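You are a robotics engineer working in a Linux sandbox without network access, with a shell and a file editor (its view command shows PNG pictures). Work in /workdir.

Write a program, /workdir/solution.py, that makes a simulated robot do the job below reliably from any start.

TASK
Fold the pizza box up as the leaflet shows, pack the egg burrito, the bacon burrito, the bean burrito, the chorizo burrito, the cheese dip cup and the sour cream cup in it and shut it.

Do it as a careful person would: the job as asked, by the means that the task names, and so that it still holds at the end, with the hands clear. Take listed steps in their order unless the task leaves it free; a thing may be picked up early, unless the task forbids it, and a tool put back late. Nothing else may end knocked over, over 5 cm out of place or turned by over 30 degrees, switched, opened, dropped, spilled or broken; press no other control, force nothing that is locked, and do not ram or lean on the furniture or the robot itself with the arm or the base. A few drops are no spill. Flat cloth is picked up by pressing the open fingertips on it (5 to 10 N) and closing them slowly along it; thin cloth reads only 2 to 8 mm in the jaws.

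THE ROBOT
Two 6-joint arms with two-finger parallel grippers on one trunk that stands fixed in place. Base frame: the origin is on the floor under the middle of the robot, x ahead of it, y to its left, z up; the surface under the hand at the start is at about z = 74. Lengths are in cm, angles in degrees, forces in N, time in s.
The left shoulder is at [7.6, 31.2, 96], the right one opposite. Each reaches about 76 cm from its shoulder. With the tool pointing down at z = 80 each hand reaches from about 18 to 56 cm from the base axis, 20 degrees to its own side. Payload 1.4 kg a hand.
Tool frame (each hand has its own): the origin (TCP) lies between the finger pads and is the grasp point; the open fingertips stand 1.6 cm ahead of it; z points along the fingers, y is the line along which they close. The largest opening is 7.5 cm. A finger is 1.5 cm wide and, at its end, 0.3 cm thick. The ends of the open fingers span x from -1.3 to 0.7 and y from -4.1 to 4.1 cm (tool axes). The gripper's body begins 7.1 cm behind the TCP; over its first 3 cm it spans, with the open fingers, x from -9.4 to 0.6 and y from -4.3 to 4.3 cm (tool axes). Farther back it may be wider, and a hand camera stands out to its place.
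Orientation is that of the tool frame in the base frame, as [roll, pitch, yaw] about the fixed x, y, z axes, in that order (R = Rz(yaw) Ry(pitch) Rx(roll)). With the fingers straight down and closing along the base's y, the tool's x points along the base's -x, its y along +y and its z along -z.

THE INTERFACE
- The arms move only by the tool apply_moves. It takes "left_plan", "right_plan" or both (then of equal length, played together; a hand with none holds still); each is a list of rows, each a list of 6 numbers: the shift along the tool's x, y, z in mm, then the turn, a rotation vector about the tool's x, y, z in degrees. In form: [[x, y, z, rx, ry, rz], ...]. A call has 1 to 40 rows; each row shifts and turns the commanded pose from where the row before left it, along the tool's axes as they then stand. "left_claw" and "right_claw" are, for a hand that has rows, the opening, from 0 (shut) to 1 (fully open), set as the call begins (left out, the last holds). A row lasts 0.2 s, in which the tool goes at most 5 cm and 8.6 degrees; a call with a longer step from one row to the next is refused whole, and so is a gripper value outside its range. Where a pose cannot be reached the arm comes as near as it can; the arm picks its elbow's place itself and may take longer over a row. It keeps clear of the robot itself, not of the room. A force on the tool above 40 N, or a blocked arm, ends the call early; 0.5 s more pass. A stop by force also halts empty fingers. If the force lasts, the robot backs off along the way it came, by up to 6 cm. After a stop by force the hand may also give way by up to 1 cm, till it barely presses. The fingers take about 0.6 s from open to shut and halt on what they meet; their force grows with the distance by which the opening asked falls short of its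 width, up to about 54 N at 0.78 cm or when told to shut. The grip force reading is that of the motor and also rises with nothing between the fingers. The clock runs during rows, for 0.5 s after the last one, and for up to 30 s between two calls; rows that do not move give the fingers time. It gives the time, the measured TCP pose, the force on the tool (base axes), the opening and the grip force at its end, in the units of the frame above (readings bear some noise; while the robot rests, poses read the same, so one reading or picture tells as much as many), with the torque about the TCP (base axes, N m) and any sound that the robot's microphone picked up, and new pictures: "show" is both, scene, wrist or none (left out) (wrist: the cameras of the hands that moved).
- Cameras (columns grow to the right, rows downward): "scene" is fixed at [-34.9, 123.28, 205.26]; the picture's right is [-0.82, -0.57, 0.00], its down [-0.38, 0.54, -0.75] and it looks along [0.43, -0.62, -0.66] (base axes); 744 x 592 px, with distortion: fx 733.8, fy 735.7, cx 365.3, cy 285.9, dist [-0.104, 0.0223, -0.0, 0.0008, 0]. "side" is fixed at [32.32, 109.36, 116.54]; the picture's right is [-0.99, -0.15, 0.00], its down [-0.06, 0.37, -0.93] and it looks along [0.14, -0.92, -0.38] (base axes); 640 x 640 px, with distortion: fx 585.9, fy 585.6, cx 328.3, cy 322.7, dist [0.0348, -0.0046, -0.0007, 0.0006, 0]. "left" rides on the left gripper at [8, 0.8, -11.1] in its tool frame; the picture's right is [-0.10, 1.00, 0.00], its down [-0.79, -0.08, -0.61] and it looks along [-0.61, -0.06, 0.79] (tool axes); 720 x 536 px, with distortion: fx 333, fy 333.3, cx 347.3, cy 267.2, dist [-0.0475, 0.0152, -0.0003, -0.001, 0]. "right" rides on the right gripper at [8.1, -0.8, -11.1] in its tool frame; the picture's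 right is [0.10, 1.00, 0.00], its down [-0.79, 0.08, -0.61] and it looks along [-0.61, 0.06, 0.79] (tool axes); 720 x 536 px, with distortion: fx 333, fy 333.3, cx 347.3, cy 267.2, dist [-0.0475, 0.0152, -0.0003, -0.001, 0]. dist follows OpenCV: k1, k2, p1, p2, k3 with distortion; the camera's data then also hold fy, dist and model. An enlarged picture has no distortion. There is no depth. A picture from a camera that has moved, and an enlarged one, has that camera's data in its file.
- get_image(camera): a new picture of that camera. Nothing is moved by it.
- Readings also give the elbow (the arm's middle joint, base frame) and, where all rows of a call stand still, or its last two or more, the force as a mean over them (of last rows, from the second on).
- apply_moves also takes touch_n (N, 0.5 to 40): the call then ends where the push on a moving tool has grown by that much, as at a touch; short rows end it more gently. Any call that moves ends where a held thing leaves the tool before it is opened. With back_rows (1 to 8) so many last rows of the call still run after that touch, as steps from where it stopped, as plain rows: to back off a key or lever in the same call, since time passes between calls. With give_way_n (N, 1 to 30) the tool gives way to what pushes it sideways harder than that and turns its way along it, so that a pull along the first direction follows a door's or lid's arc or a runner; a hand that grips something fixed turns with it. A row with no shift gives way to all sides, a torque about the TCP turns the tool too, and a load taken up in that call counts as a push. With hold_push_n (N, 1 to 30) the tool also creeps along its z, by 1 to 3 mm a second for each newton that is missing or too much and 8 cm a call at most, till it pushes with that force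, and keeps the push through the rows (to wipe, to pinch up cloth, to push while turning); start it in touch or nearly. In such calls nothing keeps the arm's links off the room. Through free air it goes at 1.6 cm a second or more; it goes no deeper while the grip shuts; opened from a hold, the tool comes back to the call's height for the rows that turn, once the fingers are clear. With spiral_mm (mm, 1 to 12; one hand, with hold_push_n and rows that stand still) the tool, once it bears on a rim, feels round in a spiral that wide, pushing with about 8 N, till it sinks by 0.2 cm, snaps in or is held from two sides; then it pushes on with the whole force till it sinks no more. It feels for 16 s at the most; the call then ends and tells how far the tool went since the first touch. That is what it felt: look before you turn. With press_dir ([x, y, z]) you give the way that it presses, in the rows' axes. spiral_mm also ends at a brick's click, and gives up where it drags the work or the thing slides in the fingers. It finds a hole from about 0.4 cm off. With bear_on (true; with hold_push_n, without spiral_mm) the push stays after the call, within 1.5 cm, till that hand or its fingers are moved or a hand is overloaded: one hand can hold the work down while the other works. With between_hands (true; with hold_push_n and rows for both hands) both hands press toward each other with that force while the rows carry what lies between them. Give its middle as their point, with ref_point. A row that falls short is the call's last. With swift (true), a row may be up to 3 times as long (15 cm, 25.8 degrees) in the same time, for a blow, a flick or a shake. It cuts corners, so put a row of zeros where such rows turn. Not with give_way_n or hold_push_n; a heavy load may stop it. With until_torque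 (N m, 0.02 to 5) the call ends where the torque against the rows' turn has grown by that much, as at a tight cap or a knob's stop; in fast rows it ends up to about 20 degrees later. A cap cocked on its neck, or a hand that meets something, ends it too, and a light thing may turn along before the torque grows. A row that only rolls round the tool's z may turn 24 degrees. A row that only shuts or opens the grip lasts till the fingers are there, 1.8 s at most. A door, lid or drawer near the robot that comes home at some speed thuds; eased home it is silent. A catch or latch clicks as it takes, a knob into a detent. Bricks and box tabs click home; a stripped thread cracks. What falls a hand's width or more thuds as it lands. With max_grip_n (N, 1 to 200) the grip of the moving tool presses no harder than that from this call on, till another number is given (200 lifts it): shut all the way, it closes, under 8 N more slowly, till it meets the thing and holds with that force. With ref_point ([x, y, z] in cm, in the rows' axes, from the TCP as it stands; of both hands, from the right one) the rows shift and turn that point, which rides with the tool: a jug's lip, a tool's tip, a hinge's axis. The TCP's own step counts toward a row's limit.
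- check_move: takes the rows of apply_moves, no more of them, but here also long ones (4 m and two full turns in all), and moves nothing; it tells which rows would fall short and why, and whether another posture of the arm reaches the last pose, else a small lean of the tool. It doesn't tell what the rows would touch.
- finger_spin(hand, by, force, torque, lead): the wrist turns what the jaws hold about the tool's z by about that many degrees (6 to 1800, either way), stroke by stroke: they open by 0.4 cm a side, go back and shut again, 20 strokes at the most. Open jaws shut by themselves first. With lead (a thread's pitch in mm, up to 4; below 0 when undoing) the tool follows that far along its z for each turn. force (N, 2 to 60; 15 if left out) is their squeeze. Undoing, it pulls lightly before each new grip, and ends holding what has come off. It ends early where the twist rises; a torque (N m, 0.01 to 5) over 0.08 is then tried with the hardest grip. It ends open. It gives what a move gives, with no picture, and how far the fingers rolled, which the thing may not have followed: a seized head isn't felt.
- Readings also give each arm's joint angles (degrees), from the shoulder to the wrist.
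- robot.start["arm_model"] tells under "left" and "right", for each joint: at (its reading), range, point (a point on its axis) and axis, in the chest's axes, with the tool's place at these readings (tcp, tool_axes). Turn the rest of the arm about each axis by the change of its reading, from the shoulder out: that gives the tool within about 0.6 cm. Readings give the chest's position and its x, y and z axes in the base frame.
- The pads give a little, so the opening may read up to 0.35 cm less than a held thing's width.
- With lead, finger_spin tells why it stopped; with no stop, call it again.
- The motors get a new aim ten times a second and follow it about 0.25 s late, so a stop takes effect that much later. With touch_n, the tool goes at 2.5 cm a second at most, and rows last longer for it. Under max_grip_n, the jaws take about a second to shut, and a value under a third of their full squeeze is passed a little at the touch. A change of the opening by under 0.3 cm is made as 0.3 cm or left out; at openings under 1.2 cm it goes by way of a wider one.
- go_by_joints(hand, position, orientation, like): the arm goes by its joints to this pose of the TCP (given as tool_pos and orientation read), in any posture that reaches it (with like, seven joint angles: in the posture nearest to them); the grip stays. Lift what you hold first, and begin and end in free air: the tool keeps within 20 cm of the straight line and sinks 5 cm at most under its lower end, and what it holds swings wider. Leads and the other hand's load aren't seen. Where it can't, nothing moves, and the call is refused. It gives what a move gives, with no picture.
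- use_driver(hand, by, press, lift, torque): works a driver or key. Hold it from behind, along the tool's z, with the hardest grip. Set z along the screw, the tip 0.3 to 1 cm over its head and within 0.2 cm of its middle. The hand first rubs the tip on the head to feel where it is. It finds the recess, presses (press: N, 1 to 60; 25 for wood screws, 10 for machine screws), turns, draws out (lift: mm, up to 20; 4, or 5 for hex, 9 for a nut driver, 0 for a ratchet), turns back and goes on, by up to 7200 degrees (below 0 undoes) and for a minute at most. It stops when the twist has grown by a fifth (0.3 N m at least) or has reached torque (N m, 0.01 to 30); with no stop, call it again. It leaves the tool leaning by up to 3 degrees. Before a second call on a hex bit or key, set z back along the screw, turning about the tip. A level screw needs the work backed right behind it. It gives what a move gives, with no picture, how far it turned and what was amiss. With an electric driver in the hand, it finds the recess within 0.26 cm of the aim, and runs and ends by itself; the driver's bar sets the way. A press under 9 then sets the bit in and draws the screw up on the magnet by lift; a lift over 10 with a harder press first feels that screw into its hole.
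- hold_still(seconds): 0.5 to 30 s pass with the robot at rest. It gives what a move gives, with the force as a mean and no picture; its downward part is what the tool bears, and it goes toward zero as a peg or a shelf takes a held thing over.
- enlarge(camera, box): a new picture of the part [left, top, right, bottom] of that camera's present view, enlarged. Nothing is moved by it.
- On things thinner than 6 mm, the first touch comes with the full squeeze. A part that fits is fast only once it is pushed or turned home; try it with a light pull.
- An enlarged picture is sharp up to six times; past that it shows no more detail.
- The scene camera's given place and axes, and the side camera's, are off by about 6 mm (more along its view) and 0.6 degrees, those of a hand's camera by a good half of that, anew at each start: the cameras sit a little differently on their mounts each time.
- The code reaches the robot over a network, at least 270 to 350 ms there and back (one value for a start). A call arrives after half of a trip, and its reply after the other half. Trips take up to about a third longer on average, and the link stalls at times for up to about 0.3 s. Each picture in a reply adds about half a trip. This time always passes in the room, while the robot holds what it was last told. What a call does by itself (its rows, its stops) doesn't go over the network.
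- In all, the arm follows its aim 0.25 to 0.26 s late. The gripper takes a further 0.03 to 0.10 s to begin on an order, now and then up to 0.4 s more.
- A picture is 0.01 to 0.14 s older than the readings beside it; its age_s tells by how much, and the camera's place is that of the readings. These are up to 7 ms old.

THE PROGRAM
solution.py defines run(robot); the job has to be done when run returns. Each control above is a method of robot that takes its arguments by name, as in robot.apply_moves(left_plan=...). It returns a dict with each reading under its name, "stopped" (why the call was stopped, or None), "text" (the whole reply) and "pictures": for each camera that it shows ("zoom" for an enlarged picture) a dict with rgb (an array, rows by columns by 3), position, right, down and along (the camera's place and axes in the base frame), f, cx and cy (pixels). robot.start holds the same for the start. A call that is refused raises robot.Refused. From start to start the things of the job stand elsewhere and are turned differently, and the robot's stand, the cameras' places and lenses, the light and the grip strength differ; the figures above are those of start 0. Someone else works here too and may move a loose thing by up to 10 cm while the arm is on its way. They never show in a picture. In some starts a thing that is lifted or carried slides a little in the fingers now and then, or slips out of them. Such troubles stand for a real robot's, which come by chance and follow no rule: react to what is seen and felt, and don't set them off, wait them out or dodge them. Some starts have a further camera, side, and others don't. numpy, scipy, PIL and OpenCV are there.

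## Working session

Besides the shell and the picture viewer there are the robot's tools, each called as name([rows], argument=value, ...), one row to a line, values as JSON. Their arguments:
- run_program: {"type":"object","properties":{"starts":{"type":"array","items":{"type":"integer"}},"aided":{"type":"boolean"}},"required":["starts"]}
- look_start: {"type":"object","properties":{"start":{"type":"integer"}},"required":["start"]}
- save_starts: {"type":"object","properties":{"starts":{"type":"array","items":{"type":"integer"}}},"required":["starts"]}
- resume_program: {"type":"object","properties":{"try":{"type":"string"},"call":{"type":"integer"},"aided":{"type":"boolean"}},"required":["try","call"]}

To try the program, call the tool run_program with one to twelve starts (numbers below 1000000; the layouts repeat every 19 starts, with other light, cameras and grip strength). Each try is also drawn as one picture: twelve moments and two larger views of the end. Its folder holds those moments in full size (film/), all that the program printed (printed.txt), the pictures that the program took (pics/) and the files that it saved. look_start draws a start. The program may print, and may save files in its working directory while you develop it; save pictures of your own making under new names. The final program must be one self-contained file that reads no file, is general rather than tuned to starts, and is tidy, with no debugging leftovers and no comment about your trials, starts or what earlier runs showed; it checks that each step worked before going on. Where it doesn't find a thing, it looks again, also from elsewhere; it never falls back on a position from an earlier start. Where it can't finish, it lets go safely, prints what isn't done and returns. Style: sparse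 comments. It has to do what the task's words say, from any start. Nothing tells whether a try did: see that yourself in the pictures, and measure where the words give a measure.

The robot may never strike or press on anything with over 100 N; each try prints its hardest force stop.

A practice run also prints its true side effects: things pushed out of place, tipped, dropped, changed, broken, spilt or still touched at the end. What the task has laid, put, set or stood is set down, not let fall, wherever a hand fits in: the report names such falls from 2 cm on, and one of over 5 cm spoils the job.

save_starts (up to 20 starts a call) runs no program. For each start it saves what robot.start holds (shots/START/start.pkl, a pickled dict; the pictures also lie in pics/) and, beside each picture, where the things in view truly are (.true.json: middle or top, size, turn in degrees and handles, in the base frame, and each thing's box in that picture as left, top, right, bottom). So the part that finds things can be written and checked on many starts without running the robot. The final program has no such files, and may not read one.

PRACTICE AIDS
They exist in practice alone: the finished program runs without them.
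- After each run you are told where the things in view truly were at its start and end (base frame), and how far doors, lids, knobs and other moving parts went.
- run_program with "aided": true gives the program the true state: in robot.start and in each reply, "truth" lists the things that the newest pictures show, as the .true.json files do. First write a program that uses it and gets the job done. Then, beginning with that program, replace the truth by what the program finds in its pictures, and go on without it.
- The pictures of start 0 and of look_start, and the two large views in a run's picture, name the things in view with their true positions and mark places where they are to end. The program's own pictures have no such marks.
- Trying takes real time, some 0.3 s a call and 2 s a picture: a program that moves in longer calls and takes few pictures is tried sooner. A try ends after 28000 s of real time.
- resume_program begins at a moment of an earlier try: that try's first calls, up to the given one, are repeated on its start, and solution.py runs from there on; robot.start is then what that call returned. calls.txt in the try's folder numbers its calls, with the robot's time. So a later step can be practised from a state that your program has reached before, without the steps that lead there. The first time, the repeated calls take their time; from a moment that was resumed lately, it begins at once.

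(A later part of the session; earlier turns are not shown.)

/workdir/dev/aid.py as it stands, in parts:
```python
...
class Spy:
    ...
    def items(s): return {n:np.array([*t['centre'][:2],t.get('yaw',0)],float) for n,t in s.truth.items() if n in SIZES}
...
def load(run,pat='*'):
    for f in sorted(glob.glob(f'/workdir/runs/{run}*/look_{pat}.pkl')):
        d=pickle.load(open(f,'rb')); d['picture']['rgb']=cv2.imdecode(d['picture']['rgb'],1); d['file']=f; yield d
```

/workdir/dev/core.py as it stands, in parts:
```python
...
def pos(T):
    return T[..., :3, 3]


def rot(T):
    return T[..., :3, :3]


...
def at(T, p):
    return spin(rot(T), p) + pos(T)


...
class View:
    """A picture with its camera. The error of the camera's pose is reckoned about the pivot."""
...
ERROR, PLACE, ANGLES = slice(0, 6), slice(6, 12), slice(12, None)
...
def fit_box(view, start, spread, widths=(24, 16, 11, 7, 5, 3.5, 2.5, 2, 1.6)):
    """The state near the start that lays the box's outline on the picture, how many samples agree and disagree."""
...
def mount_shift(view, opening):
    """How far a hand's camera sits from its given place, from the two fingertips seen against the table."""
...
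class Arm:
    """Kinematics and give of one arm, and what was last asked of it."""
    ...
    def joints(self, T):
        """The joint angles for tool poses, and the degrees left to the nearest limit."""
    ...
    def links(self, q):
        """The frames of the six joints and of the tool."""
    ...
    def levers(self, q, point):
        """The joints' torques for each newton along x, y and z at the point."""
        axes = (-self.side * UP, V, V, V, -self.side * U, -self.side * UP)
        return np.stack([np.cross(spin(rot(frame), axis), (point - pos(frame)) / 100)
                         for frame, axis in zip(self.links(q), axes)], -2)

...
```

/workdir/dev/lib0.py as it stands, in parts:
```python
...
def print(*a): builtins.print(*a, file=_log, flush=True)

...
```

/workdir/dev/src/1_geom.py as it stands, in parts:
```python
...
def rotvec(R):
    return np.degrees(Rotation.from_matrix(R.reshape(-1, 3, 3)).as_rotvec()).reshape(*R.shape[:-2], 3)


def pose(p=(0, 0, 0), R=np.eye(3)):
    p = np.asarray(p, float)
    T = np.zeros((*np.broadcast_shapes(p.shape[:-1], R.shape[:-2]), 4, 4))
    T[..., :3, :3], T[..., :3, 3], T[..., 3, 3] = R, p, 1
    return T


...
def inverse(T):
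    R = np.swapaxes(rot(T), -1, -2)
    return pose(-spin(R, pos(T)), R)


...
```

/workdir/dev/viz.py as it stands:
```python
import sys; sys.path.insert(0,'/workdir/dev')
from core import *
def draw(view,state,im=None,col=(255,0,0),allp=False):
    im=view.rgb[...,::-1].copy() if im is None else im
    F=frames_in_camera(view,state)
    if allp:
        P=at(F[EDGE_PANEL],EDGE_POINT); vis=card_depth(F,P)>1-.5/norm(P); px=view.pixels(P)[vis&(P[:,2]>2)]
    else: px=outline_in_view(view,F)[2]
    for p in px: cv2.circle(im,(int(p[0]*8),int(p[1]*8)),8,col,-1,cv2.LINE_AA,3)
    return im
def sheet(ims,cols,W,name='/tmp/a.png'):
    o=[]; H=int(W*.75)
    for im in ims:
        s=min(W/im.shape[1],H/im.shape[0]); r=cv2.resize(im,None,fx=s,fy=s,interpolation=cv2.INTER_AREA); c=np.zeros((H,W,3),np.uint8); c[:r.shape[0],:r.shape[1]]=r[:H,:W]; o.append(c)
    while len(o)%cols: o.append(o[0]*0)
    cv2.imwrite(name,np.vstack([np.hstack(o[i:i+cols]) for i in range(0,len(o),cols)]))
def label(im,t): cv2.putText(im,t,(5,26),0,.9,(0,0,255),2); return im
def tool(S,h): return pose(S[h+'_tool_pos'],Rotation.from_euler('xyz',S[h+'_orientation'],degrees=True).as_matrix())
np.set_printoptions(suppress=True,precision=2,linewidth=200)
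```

run_program(starts=[10,4,2], aided=true)

```text
start 10: the program ran to its end; ended at 321 s after 126 calls; force stops 0; side effects: none; picture: runs/060_start10/film.png
truly, at the start (base frame, cm): pizza box middle [39.1, -0.7, 74.1], turned 25.0 degrees; egg burrito middle [30.6, -44.4, 75.8], turned -110.0 degrees; pizza box inside top [39.0, -0.6, 74.3], turned 25.0 degrees; bacon burrito middle [26.3, -29.7, 75.8], turned 110.0 degrees; bean burrito middle [58.6, -35.5, 75.8], turned 59.0 degrees; chorizo burrito middle [43.3, -40.5, 75.8], turned 118.0 degrees; cheese dip cup middle [61.8, 28.2, 75.7], turned -179.0 degrees; sour cream cup middle [72.3, 32.2, 75.7], turned -144.0 degrees; pizza box right lid wing middle [38.5, 28.5, 74.1], turned to 0.0 degrees (shut 90.0, open 0.0); pizza box lid flap middle [22.6, 34.4, 74.1], turned to 0.0 degrees (shut 90.0, open 0.0); pizza box lid middle [27.9, 23.1, 74.1], turned to 0.0 degrees (shut 90.0, open 0.0); pizza box right back ear middle [45.2, 16.7, 74.1], turned to 0.0 degrees (shut 90.0, open 0.0); pizza box left lid wing middle [17.0, 18.4, 74.1], turned to 0.0 degrees (shut 90.0, open 0.0); pizza box back wall middle [33.4, 11.4, 74.1], turned to -0.0 degrees (shut 90.0, open 0.0); peg tin middle [38.0, -94.0, 76.2], turned -90.0 degrees; pizza box left front ear middle [33.1, -18.2, 74.1], turned to -0.0 degrees (shut 90.0, open 0.0)
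truly, at the end (base frame, cm): pizza box middle [39.1, -0.7, 74.1], turned 25.0 degrees; egg burrito middle [30.6, -44.4, 75.8], turned -110.0 degrees; pizza box inside top [39.0, -0.6, 74.3], turned 25.0 degrees; bacon burrito middle [26.3, -29.7, 75.8], turned 110.0 degrees; bean burrito middle [58.6, -35.5, 75.8], turned 59.0 degrees; chorizo burrito middle [43.3, -40.5, 75.8], turned 118.0 degrees; cheese dip cup middle [61.8, 28.2, 75.7], turned -179.0 degrees; sour cream cup middle [72.3, 32.2, 75.7], turned -144.0 degrees; pizza box lid flap middle [22.6, 34.4, 74.1], turned to 0.0 degrees (shut 90.0, open 0.0); pizza box right lid wing middle [38.5, 28.5, 74.1], turned to 0.0 degrees (shut 90.0, open 0.0); pizza box lid middle [27.9, 23.1, 74.1], turned to 0.0 degrees (shut 90.0, open 0.0); pizza box left front ear middle [33.1, -18.2, 74.1], turned to -0.0 degrees (shut 90.0, open 0.0); pizza box left lid wing middle [17.0, 18.4, 74.1], turned to 0.0 degrees (shut 90.0, open 0.0); pizza box inner wall middle [47.4, -18.4, 74.1], turned to -0.0 degrees (shut 90.0, open 0.0); pizza box right back ear middle [45.2, 16.7, 74.1], turned to 0.0 degrees (shut 90.0, open 0.0); pizza box wall top middle [46.1, -15.7, 74.1], turned to -0.0 degrees (shut 90.0, open 0.0)
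truly, parts that move: pizza box right lid wing turns from 90 (shut) to 0 (open) degrees: 0 at the start, 0 to 0 on the way, 0 at the end; pizza box lid flap turns from 90 (shut) to 0 (open) degrees: 0 at the start, 0 to 0 on the way, 0 at the end; pizza box lid turns from 90 (shut) to 0 (open) degrees: 0 at the start, 0 to 0 on the way, 0 at the end; pizza box right back ear turns from 90 (shut) to 0 (open) degrees: 0 at the start, 0 to 0 on the way, 0 at the end; pizza box left lid wing turns from 90 (shut) to 0 (open) degrees: 0 at the start, 0 to 0 on the way, 0 at the end; pizza box back wall turns from 90 (shut) to 0 (open) degrees: -0 at the start, -0 to -0 on the way, -0 at the end; pizza box left front ear turns from 90 (shut) to 0 (open) degrees: -0 at the start, -0 to -0 on the way, -0 at the end; pizza box inner wall turns from 90 (shut) to 0 (open) degrees: -0 at the start, -0 to -0 on the way, -0 at the end

start 4: the program ran to its end; ended at 324 s after 126 calls; force stops 0; side effects: none; picture: runs/060_start4/film.png
truly, at the start (base frame, cm): pizza box middle [40.1, 2.4, 74.1], turned -9.0 degrees; egg burrito middle [31.4, -31.3, 75.8], turned 120.0 degrees; pizza box inside top [40.1, 2.5, 74.3], turned -9.0 degrees; bacon burrito middle [35.5, -43.1, 75.8], turned 25.0 degrees; bean burrito middle [54.1, -32.6, 75.8], turned -90.0 degrees; chorizo burrito middle [63.6, -29.2, 75.8], turned 80.0 degrees; cheese dip cup middle [68.0, 34.0, 75.7], turned -85.0 degrees; sour cream cup middle [59.7, 40.8, 75.7], turned -174.0 degrees; pizza box left lid wing middle [32.6, 30.6, 74.1], turned to 0.0 degrees (shut 90.0, open 0.0); pizza box lid flap middle [46.3, 40.7, 74.1], turned to 0.0 degrees (shut 90.0, open 0.0); pizza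 box lid middle [44.3, 28.4, 74.1], turned to 0.0 degrees (shut 90.0, open 0.0); pizza box left back ear middle [29.5, 17.5, 74.1], turned to 0.0 degrees (shut 90.0, open 0.0); pizza box back wall middle [42.3, 15.6, 74.1], turned to -0.0 degrees (shut 90.0, open 0.0); pizza box right lid wing middle [56.1, 26.8, 74.1], turned to 0.0 degrees (shut 90.0, open 0.0); peg tin middle [38.0, -94.0, 76.2], turned -90.0 degrees; pizza box inner wall middle [37.0, -16.9, 74.1], turned to -0.0 degrees (shut 90.0, open 0.0)
truly, at the end (base frame, cm): pizza box middle [40.1, 2.4, 74.1], turned -9.0 degrees; egg burrito middle [31.4, -31.3, 75.8], turned 120.0 degrees; pizza box inside top [40.1, 2.5, 74.3], turned -9.0 degrees; bacon burrito middle [35.5, -43.1, 75.8], turned 25.0 degrees; bean burrito middle [54.1, -32.6, 75.8], turned -90.0 degrees; chorizo burrito middle [63.6, -29.2, 75.8], turned 80.0 degrees; cheese dip cup middle [68.0, 34.0, 75.7], turned -85.0 degrees; sour cream cup middle [59.7, 40.8, 75.7], turned -174.0 degrees; pizza box left lid wing middle [32.6, 30.6, 74.1], turned to 0.0 degrees (shut 90.0, open 0.0); pizza box lid flap middle [46.3, 40.7, 74.1], turned to 0.0 degrees (shut 90.0, open 0.0); pizza box lid middle [44.3, 28.4, 74.1], turned to 0.0 degrees (shut 90.0, open 0.0); pizza box left back ear middle [29.5, 17.5, 74.1], turned to 0.0 degrees (shut 90.0, open 0.0); pizza box inner wall middle [37.0, -16.9, 74.1], turned to -0.0 degrees (shut 90.0, open 0.0); pizza box wall top middle [37.5, -13.9, 74.1], turned to -0.0 degrees (shut 90.0, open 0.0); pizza box back wall middle [42.3, 15.6, 74.1], turned to -0.0 degrees (shut 90.0, open 0.0); pizza box right lid wing middle [56.1, 26.8, 74.1], turned to 0.0 degrees (shut 90.0, open 0.0)
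truly, parts that move: pizza box left lid wing turns from 90 (shut) to 0 (open) degrees: 0 at the start, 0 to 0 on the way, 0 at the end; pizza box lid flap turns from 90 (shut) to 0 (open) degrees: 0 at the start, 0 to 0 on the way, 0 at the end; pizza box lid turns from 90 (shut) to 0 (open) degrees: 0 at the start, 0 to 0 on the way, 0 at the end; pizza box left back ear turns from 90 (shut) to 0 (open) degrees: 0 at the start, 0 to 0 on the way, 0 at the end; pizza box back wall turns from 90 (shut) to 0 (open) degrees: -0 at the start, -0 to -0 on the way, -0 at the end; pizza box right lid wing turns from 90 (shut) to 0 (open) degrees: 0 at the start, 0 to 0 on the way, 0 at the end; pizza box inner wall turns from 90 (shut) to 0 (open) degrees: -0 at the start, -0 to -0 on the way, -0 at the end; pizza box wall top turns from 90 (shut) to 0 (open) degrees: -0 at the start, -0 to -0 on the way, -0 at the end

start 2: the program ran to its end; ended at 314 s after 125 calls; force stops 0; side effects: none; picture: runs/060_start2/film.png
truly, at the start (base frame, cm): pizza box middle [39.3, 10.1, 74.1], turned 10.0 degrees; egg burrito middle [40.4, -35.8, 75.8], turned -17.0 degrees; pizza box inside top [39.2, 10.2, 74.3], turned 10.0 degrees; bacon burrito middle [45.0, -22.4, 75.8], turned -94.0 degrees; bean burrito middle [63.4, -6.7, 75.8], turned 169.0 degrees; chorizo burrito middle [72.7, -18.7, 75.8], turned -62.0 degrees; cheese dip cup middle [61.8, 46.1, 75.7], turned -45.0 degrees; sour cream cup middle [51.1, 52.0, 75.7], turned 108.0 degrees; pizza box lid flap middle [32.3, 48.2, 74.1], turned to 0.0 degrees (shut 90.0, open 0.0); pizza box lid middle [34.5, 36.0, 74.1], turned to 0.0 degrees (shut 90.0, open 0.0); pizza box left lid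 wing middle [22.8, 34.2, 74.1], turned to 0.0 degrees (shut 90.0, open 0.0); pizza box right lid wing middle [46.2, 38.5, 74.1], turned to 0.0 degrees (shut 90.0, open 0.0); pizza box back wall middle [36.8, 23.3, 74.1], turned to -0.0 degrees (shut 90.0, open 0.0); pizza box left back ear middle [24.2, 20.8, 74.1], turned to 0.0 degrees (shut 90.0, open 0.0); pizza box right back ear middle [49.6, 25.4, 74.1], turned to 0.0 degrees (shut 90.0, open 0.0); pizza box inner wall middle [42.8, -9.2, 74.1], turned to 0.0 degrees (shut 90.0, open 0.0)
truly, at the end (base frame, cm): pizza box middle [39.3, 10.1, 74.1], turned 10.0 degrees; egg burrito middle [40.4, -35.8, 75.8], turned -17.0 degrees; pizza box inside top [39.2, 10.2, 74.3], turned 10.0 degrees; bacon burrito middle [45.0, -22.4, 75.8], turned -94.0 degrees; bean burrito middle [63.4, -6.7, 75.8], turned 169.0 degrees; chorizo burrito middle [72.7, -18.7, 75.8], turned -62.0 degrees; cheese dip cup middle [61.8, 46.1, 75.7], turned -45.0 degrees; sour cream cup middle [51.1, 52.0, 75.7], turned 108.0 degrees; pizza box lid flap middle [32.3, 48.2, 74.1], turned to 0.0 degrees (shut 90.0, open 0.0); pizza box left lid wing middle [22.8, 34.2, 74.1], turned to 0.0 degrees (shut 90.0, open 0.0); pizza box lid middle [34.5, 36.0, 74.1], turned to 0.0 degrees (shut 90.0, open 0.0); pizza box right lid wing middle [46.2, 38.5, 74.1], turned to 0.0 degrees (shut 90.0, open 0.0); pizza box left back ear middle [24.2, 20.8, 74.1], turned to 0.0 degrees (shut 90.0, open 0.0); pizza box back wall middle [36.8, 23.3, 74.1], turned to -0.0 degrees (shut 90.0, open 0.0); pizza box right back ear middle [49.6, 25.4, 74.1], turned to 0.0 degrees (shut 90.0, open 0.0); peg tin middle [38.0, -84.0, 76.2], turned -90.0 degrees
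truly, parts that move: pizza box lid flap turns from 90 (shut) to 0 (open) degrees: 0 at the start, 0 to 0 on the way, 0 at the end; pizza box lid turns from 90 (shut) to 0 (open) degrees: 0 at the start, 0 to 0 on the way, 0 at the end; pizza box left lid wing turns from 90 (shut) to 0 (open) degrees: 0 at the start, 0 to 0 on the way, 0 at the end; pizza box right lid wing turns from 90 (shut) to 0 (open) degrees: 0 at the start, 0 to 0 on the way, 0 at the end; pizza box back wall turns from 90 (shut) to 0 (open) degrees: -0 at the start, -0 to -0 on the way, -0 at the end; pizza box left back ear turns from 90 (shut) to 0 (open) degrees: 0 at the start, 0 to 0 on the way, 0 at the end; pizza box right back ear turns from 90 (shut) to 0 (open) degrees: 0 at the start, 0 to 0 on the way, 0 at the end; pizza box inner wall turns from 90 (shut) to 0 (open) degrees: 0 at the start, 0 to 0 on the way, 0 at the end
```

```bash
cd /tmp/w; cat > t5.py <<'EOF'
import sys; sys.path.insert(0,'/workdir/dev')
from viz import *
from aid import load
import pickle
out={}
for st in (10,4,2):
  for h in('left','right'):
    D=[d for d in load(f'060_start{st}') if d['camera']==h]; a=Arm(h)
    sh=[mount_shift(View(d['picture'],d['reading']),d['opening']) for d in D]; sh=np.array([x for x in sh if x is not None]); m=np.median(sh,0)
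    print(st,h,len(sh),m,sh.std(0)); R=[]
    for d in D:
        v=View(d['picture'],d['reading'],m); x=np.zeros(27); x[PLACE]=d['truth'][0]; sp=np.zeros(27); sp[:6]=[3,3,3,.6,.6,.6]
        y,ag,dis=fit_box(v,x,sp); q=a.joints(d['reading'])[0]
        if ag>90: R.append((q,y[:6],d['reading']))
        if st==10 and h=='left': print(np.round(q),y[:6],ag,dis)
    out[st,h]=R
pickle.dump(out,open('E.pkl','wb'))
EOF
python3 t5.py
```

```text
10 left 18 [-0.4 -0.2  0.5] [0.2 0.2 0.4]
[ 16. -33. 132.  37. 101.  11.] [ 0.7 -3.5  1.8 -0.1 -0.  -0.1] 101 0
[ 47. -23. 133.  23. 120.  23.] [ 1.5 -3.   1.1 -0.1 -0.1 -0.1] 98 1
[ -4. -16. 105.  70.  76. -31.] [-2.1 -2.3  3.1  0.   0.2 -0.7] 266 5
[36. 12. 87. 67. 94. 15.] [ 0.2 -2.9  2.3 -0.1 -0.5 -0.4] 217 6
[ 47.  36.  96.  45.  70. -87.] [-3.3  0.2  2.6 -0.6  0.3  0.2] 98 2
[ 34.  13. 106.  76.  98. -16.] [-0.9 -3.8  1.9 -0.3 -0.3 -0.1] 65 10
[26. 40. 68. 62. 78. 26.] [ 1.  -2.7  3.6  0.2 -0.1  0.1] 175 9
[  50.   20.  101.   52.  114. -107.] [-2.3  1.5  1.  -0.5  0.6 -0.9] 273 53
[ 49.  30.  84.  59. 114. -39.] [-1.8 -2.3  1.3 -0.4 -0.2 -0.6] 169 4
[ 24.  50.  68.  71.  67. -10.] [-1.3 -2.5  3.8 -0.3 -0.1  0.4] 182 6
[ 50.  36.  98.  43.  83. 105.] [ 3.  -0.5  2.6  1.   0.1  0.1] 210 51
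[ 22. -16. 133.  55.  86. -46.] [-2.7 -1.9  2.6 -0.4 -0.2 -0.3] 208 8
[ 16.   2. 127.  57.  88.  44.] [ 1.8 -2.3  2.4  0.1 -0.3 -0.1] 133 26
[ 27.   5. 124.  57.  87. -15.] [-1.5 -3.1  2.1 -0.2 -0.1  0.1] 72 19
[ 40.  42.  83.  62. 109. -71.] [-2.9 -0.6  1.2 -0.7  0.4 -0.3] 146 34
[37. 49. 53. 66. 81. 24.] [ 0.6 -2.8  3.1  0.4 -0.4 -0.1] 153 6
[ 28.  15. 115.  36. 112.  -2.] [-0.  -2.7  1.1 -0.5 -0.3 -0. ] 91 5
[ 39.  25.  97.  71. 111. -23.] [-1.  -3.6  1.1 -0.4 -0.  -0. ] 84 10
[ 31.  22.  96.  72. 112.  39.] [ 1.6 -2.4  1.1  0.1 -0.7 -0.3] 122 3
[ 58.  30.  92.  51. 100. -82.] [-3.8 -0.5  0.8 -0.7  0.1 -0.2] 124 15
[ 10.  -6. 153.   9.  92.  83.] [ 1.7 -1.7  1.4  0.5 -0.5 -0.5] 112 1
[24. 32. 79. 65. 83. 97.] [ 2.5 -0.3  2.3  0.4 -0.2 -0.1] 154 6
[ 18.  26. 117.  25.  78.  95.] [ 1.9 -1.3  1.8  0.1 -0.2  0.3] 108 14
[ 21.  32. 104.  31.  79.  29.] [ 0.9 -2.7  2.8 -0.  -0.1 -0.1] 121 6
[ 32.  12. 102.  71.  90. -22.] [-2.1 -2.8  1.9 -0.5 -0.5 -0.1] 169 13
[28. 38. 86. 56. 90. 49.] [ 2.  -2.7  2.8  0.3 -0.3  0.2] 122 2
[ 37.  32.  88.  58.  91. -51.] [-2.6 -1.7  2.  -0.3 -0.1 -0.1] 136 22
[ 57.  59.  63.  71. 115. -50.] [-2.7 -1.   0.5 -1.1 -0.  -0.3] 97 34
[ 52.  63.  52.  76. 116.  15.] [ 0.8 -3.8  1.9  0.  -0.5 -0.1] 123 2
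[  6.  28. 102.  58.  67.  -7.] [-1.4 -3.   3.7  0.3  0.1  0.2] 216 6
[ 31.  21.  98.  77.  65. 105.] [ 2.9  0.9  3.7  0.4 -0.  -0.1] 100 21
10 right 22 [-0.1  0.5 -0.1] [0.2 0.1 0.4]
4 left 21 [-0.1 -0.4  0.4] [0.1 0.1 0.2]
4 right 19 [ 0.2  0.  -0.4] [0. 0. 0.]
2 left 21 [ 0.  -0.   0.2] [0.1 0.1 0. ]
2 right 16 [-0.3 -0.1 -0.2] [0.1 0.1 0.1]
```

```bash
cd /tmp/w; cat > t6.py <<'EOF'
import sys; sys.path.insert(0,'/workdir/dev')
from viz import *
import pickle
from scipy.optimize import least_squares
out=pickle.load(open('E.pkl','rb'))
for (st,h),R in out.items():
    a=Arm(h); q=np.array([r[0] for r in R]); E=np.array([r[1] for r in R]); T=a.links(q)[-1]
    def res(x,mode):
        d=x[:6]+0*q
        if mode>=2: d=d+x[9]*a.levers(q,at(T,(-3,0,-8)))@[0,0,-10]
        M=inverse(T)@a.links(q+d)[-1]
        if mode>=1: M=M@pose(x[6:9])
        return np.concatenate([rotvec(rot(M)),pos(M)],1)-E
    for mode in (0,1,2):
        r=least_squares(lambda x:np.r_[(res(x,mode)/[.5,.5,.5,.2,.2,.2]).ravel(),x*.01],np.zeros(10),loss='soft_l1')
        print(st,h,mode,r.x,'res',1.48*np.median(abs(res(r.x,mode)),0))
EOF
python3 t6.py
```

```text
10 left 0 [ 0.96 -1.88  2.63 -3.64  0.51 -1.37  0.    0.    0.    0.  ] res [0.44 0.45 0.51 0.27 0.32 0.41]
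10 left 1 [ 0.89 -1.47  2.81 -4.22  0.51 -1.46  0.12 -0.05 -0.38  0.  ] res [0.43 0.43 0.48 0.34 0.2  0.37]
10 left 2 [ 0.9  -2.82  1.81 -3.85  0.53 -1.43  0.11 -0.05 -0.25  0.33] res [0.4  0.63 0.35 0.3  0.22 0.35]
10 right 0 [ 0.57  0.61 -0.55  1.06  3.03  1.09  0.    0.    0.    0.  ] res [0.34 0.5  0.1  0.17 0.16 0.17]
10 right 1 [ 0.54  0.65 -0.76  1.21  3.03  1.05  0.12  0.05  0.06  0.  ] res [0.3  0.47 0.12 0.11 0.15 0.15]
10 right 2 [ 0.55 -0.12 -1.23  1.41  3.03  1.07  0.11  0.04  0.21  0.14] res [0.36 0.44 0.17 0.11 0.18 0.12]
4 left 0 [-0.08 -3.08  3.82 -4.06 -0.28  3.44  0.    0.    0.    0.  ] res [0.45 0.47 0.3  0.4  0.24 0.5 ]
4 left 1 [-0.03 -2.62  4.07 -4.76 -0.28  3.49  0.1   0.03 -0.43  0.  ] res [0.41 0.48 0.3  0.4  0.3  0.38]
4 left 2 [ 0.01 -5.08  2.46 -4.49 -0.26  3.54  0.11  0.03 -0.25  0.62] res [0.36 0.58 0.33 0.31 0.26 0.27]
4 right 0 [-0.25  1.26 -1.69  2.63  2.01 -0.03  0.    0.    0.    0.  ] res [0.47 0.47 0.24 0.26 0.18 0.11]
4 right 1 [-0.28  1.58 -1.8   2.4   2.01 -0.07  0.17  0.05 -0.19  0.  ] res [0.49 0.49 0.24 0.25 0.18 0.11]
4 right 2 [-0.28  1.21 -2.02  2.49  2.02 -0.06  0.16  0.05 -0.11  0.07] res [0.46 0.46 0.23 0.24 0.19 0.15]
2 left 0 [ 1.14 -2.7   3.11 -4.05  2.5  -0.08  0.    0.    0.    0.  ] res [0.69 0.73 0.37 0.41 0.25 0.52]
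2 left 1 [ 1.19 -1.89  3.51 -5.3   2.49 -0.01  0.22  0.12 -0.73  0.  ] res [0.63 0.7  0.37 0.36 0.2  0.45]
2 left 2 [ 1.25 -3.76  2.5  -4.81  2.49  0.06  0.13  0.13 -0.45  0.42] res [0.48 0.74 0.32 0.43 0.28 0.27]
2 right 0 [ 0.48  0.35 -0.67  1.01  2.42  1.38  0.    0.    0.    0.  ] res [0.29 0.36 0.28 0.21 0.24 0.12]
2 right 1 [ 0.45  0.6  -0.81  0.89  2.42  1.32  0.14  0.07 -0.13  0.  ] res [0.28 0.36 0.25 0.22 0.2  0.13]
2 right 2 [ 0.45 -0.17 -1.25  1.06  2.41  1.34  0.14  0.07  0.    0.15] res [0.27 0.22 0.25 0.21 0.23 0.13]
```

```bash
cd /tmp/w; cat > t7.py <<'EOF'
import sys; sys.path.insert(0,'/workdir/dev')
from viz import *
from aid import load
ims=[]
for st,h,ks in ((10,'left',(0,1)),(10,'right',(1,3)),(4,'left',(1,)),(2,'right',(1,))):
    D=[d for d in load(f'060_start{st}') if d['camera']==h]
    for k in ks: ims.append(label(D[k]['picture']['rgb'][...,::-1].copy(),f"{st}{h[0]}{D[k]['n']}"))
sheet(ims,3,640)
EOF
python3 t7.py
```

```text
(no output)
```

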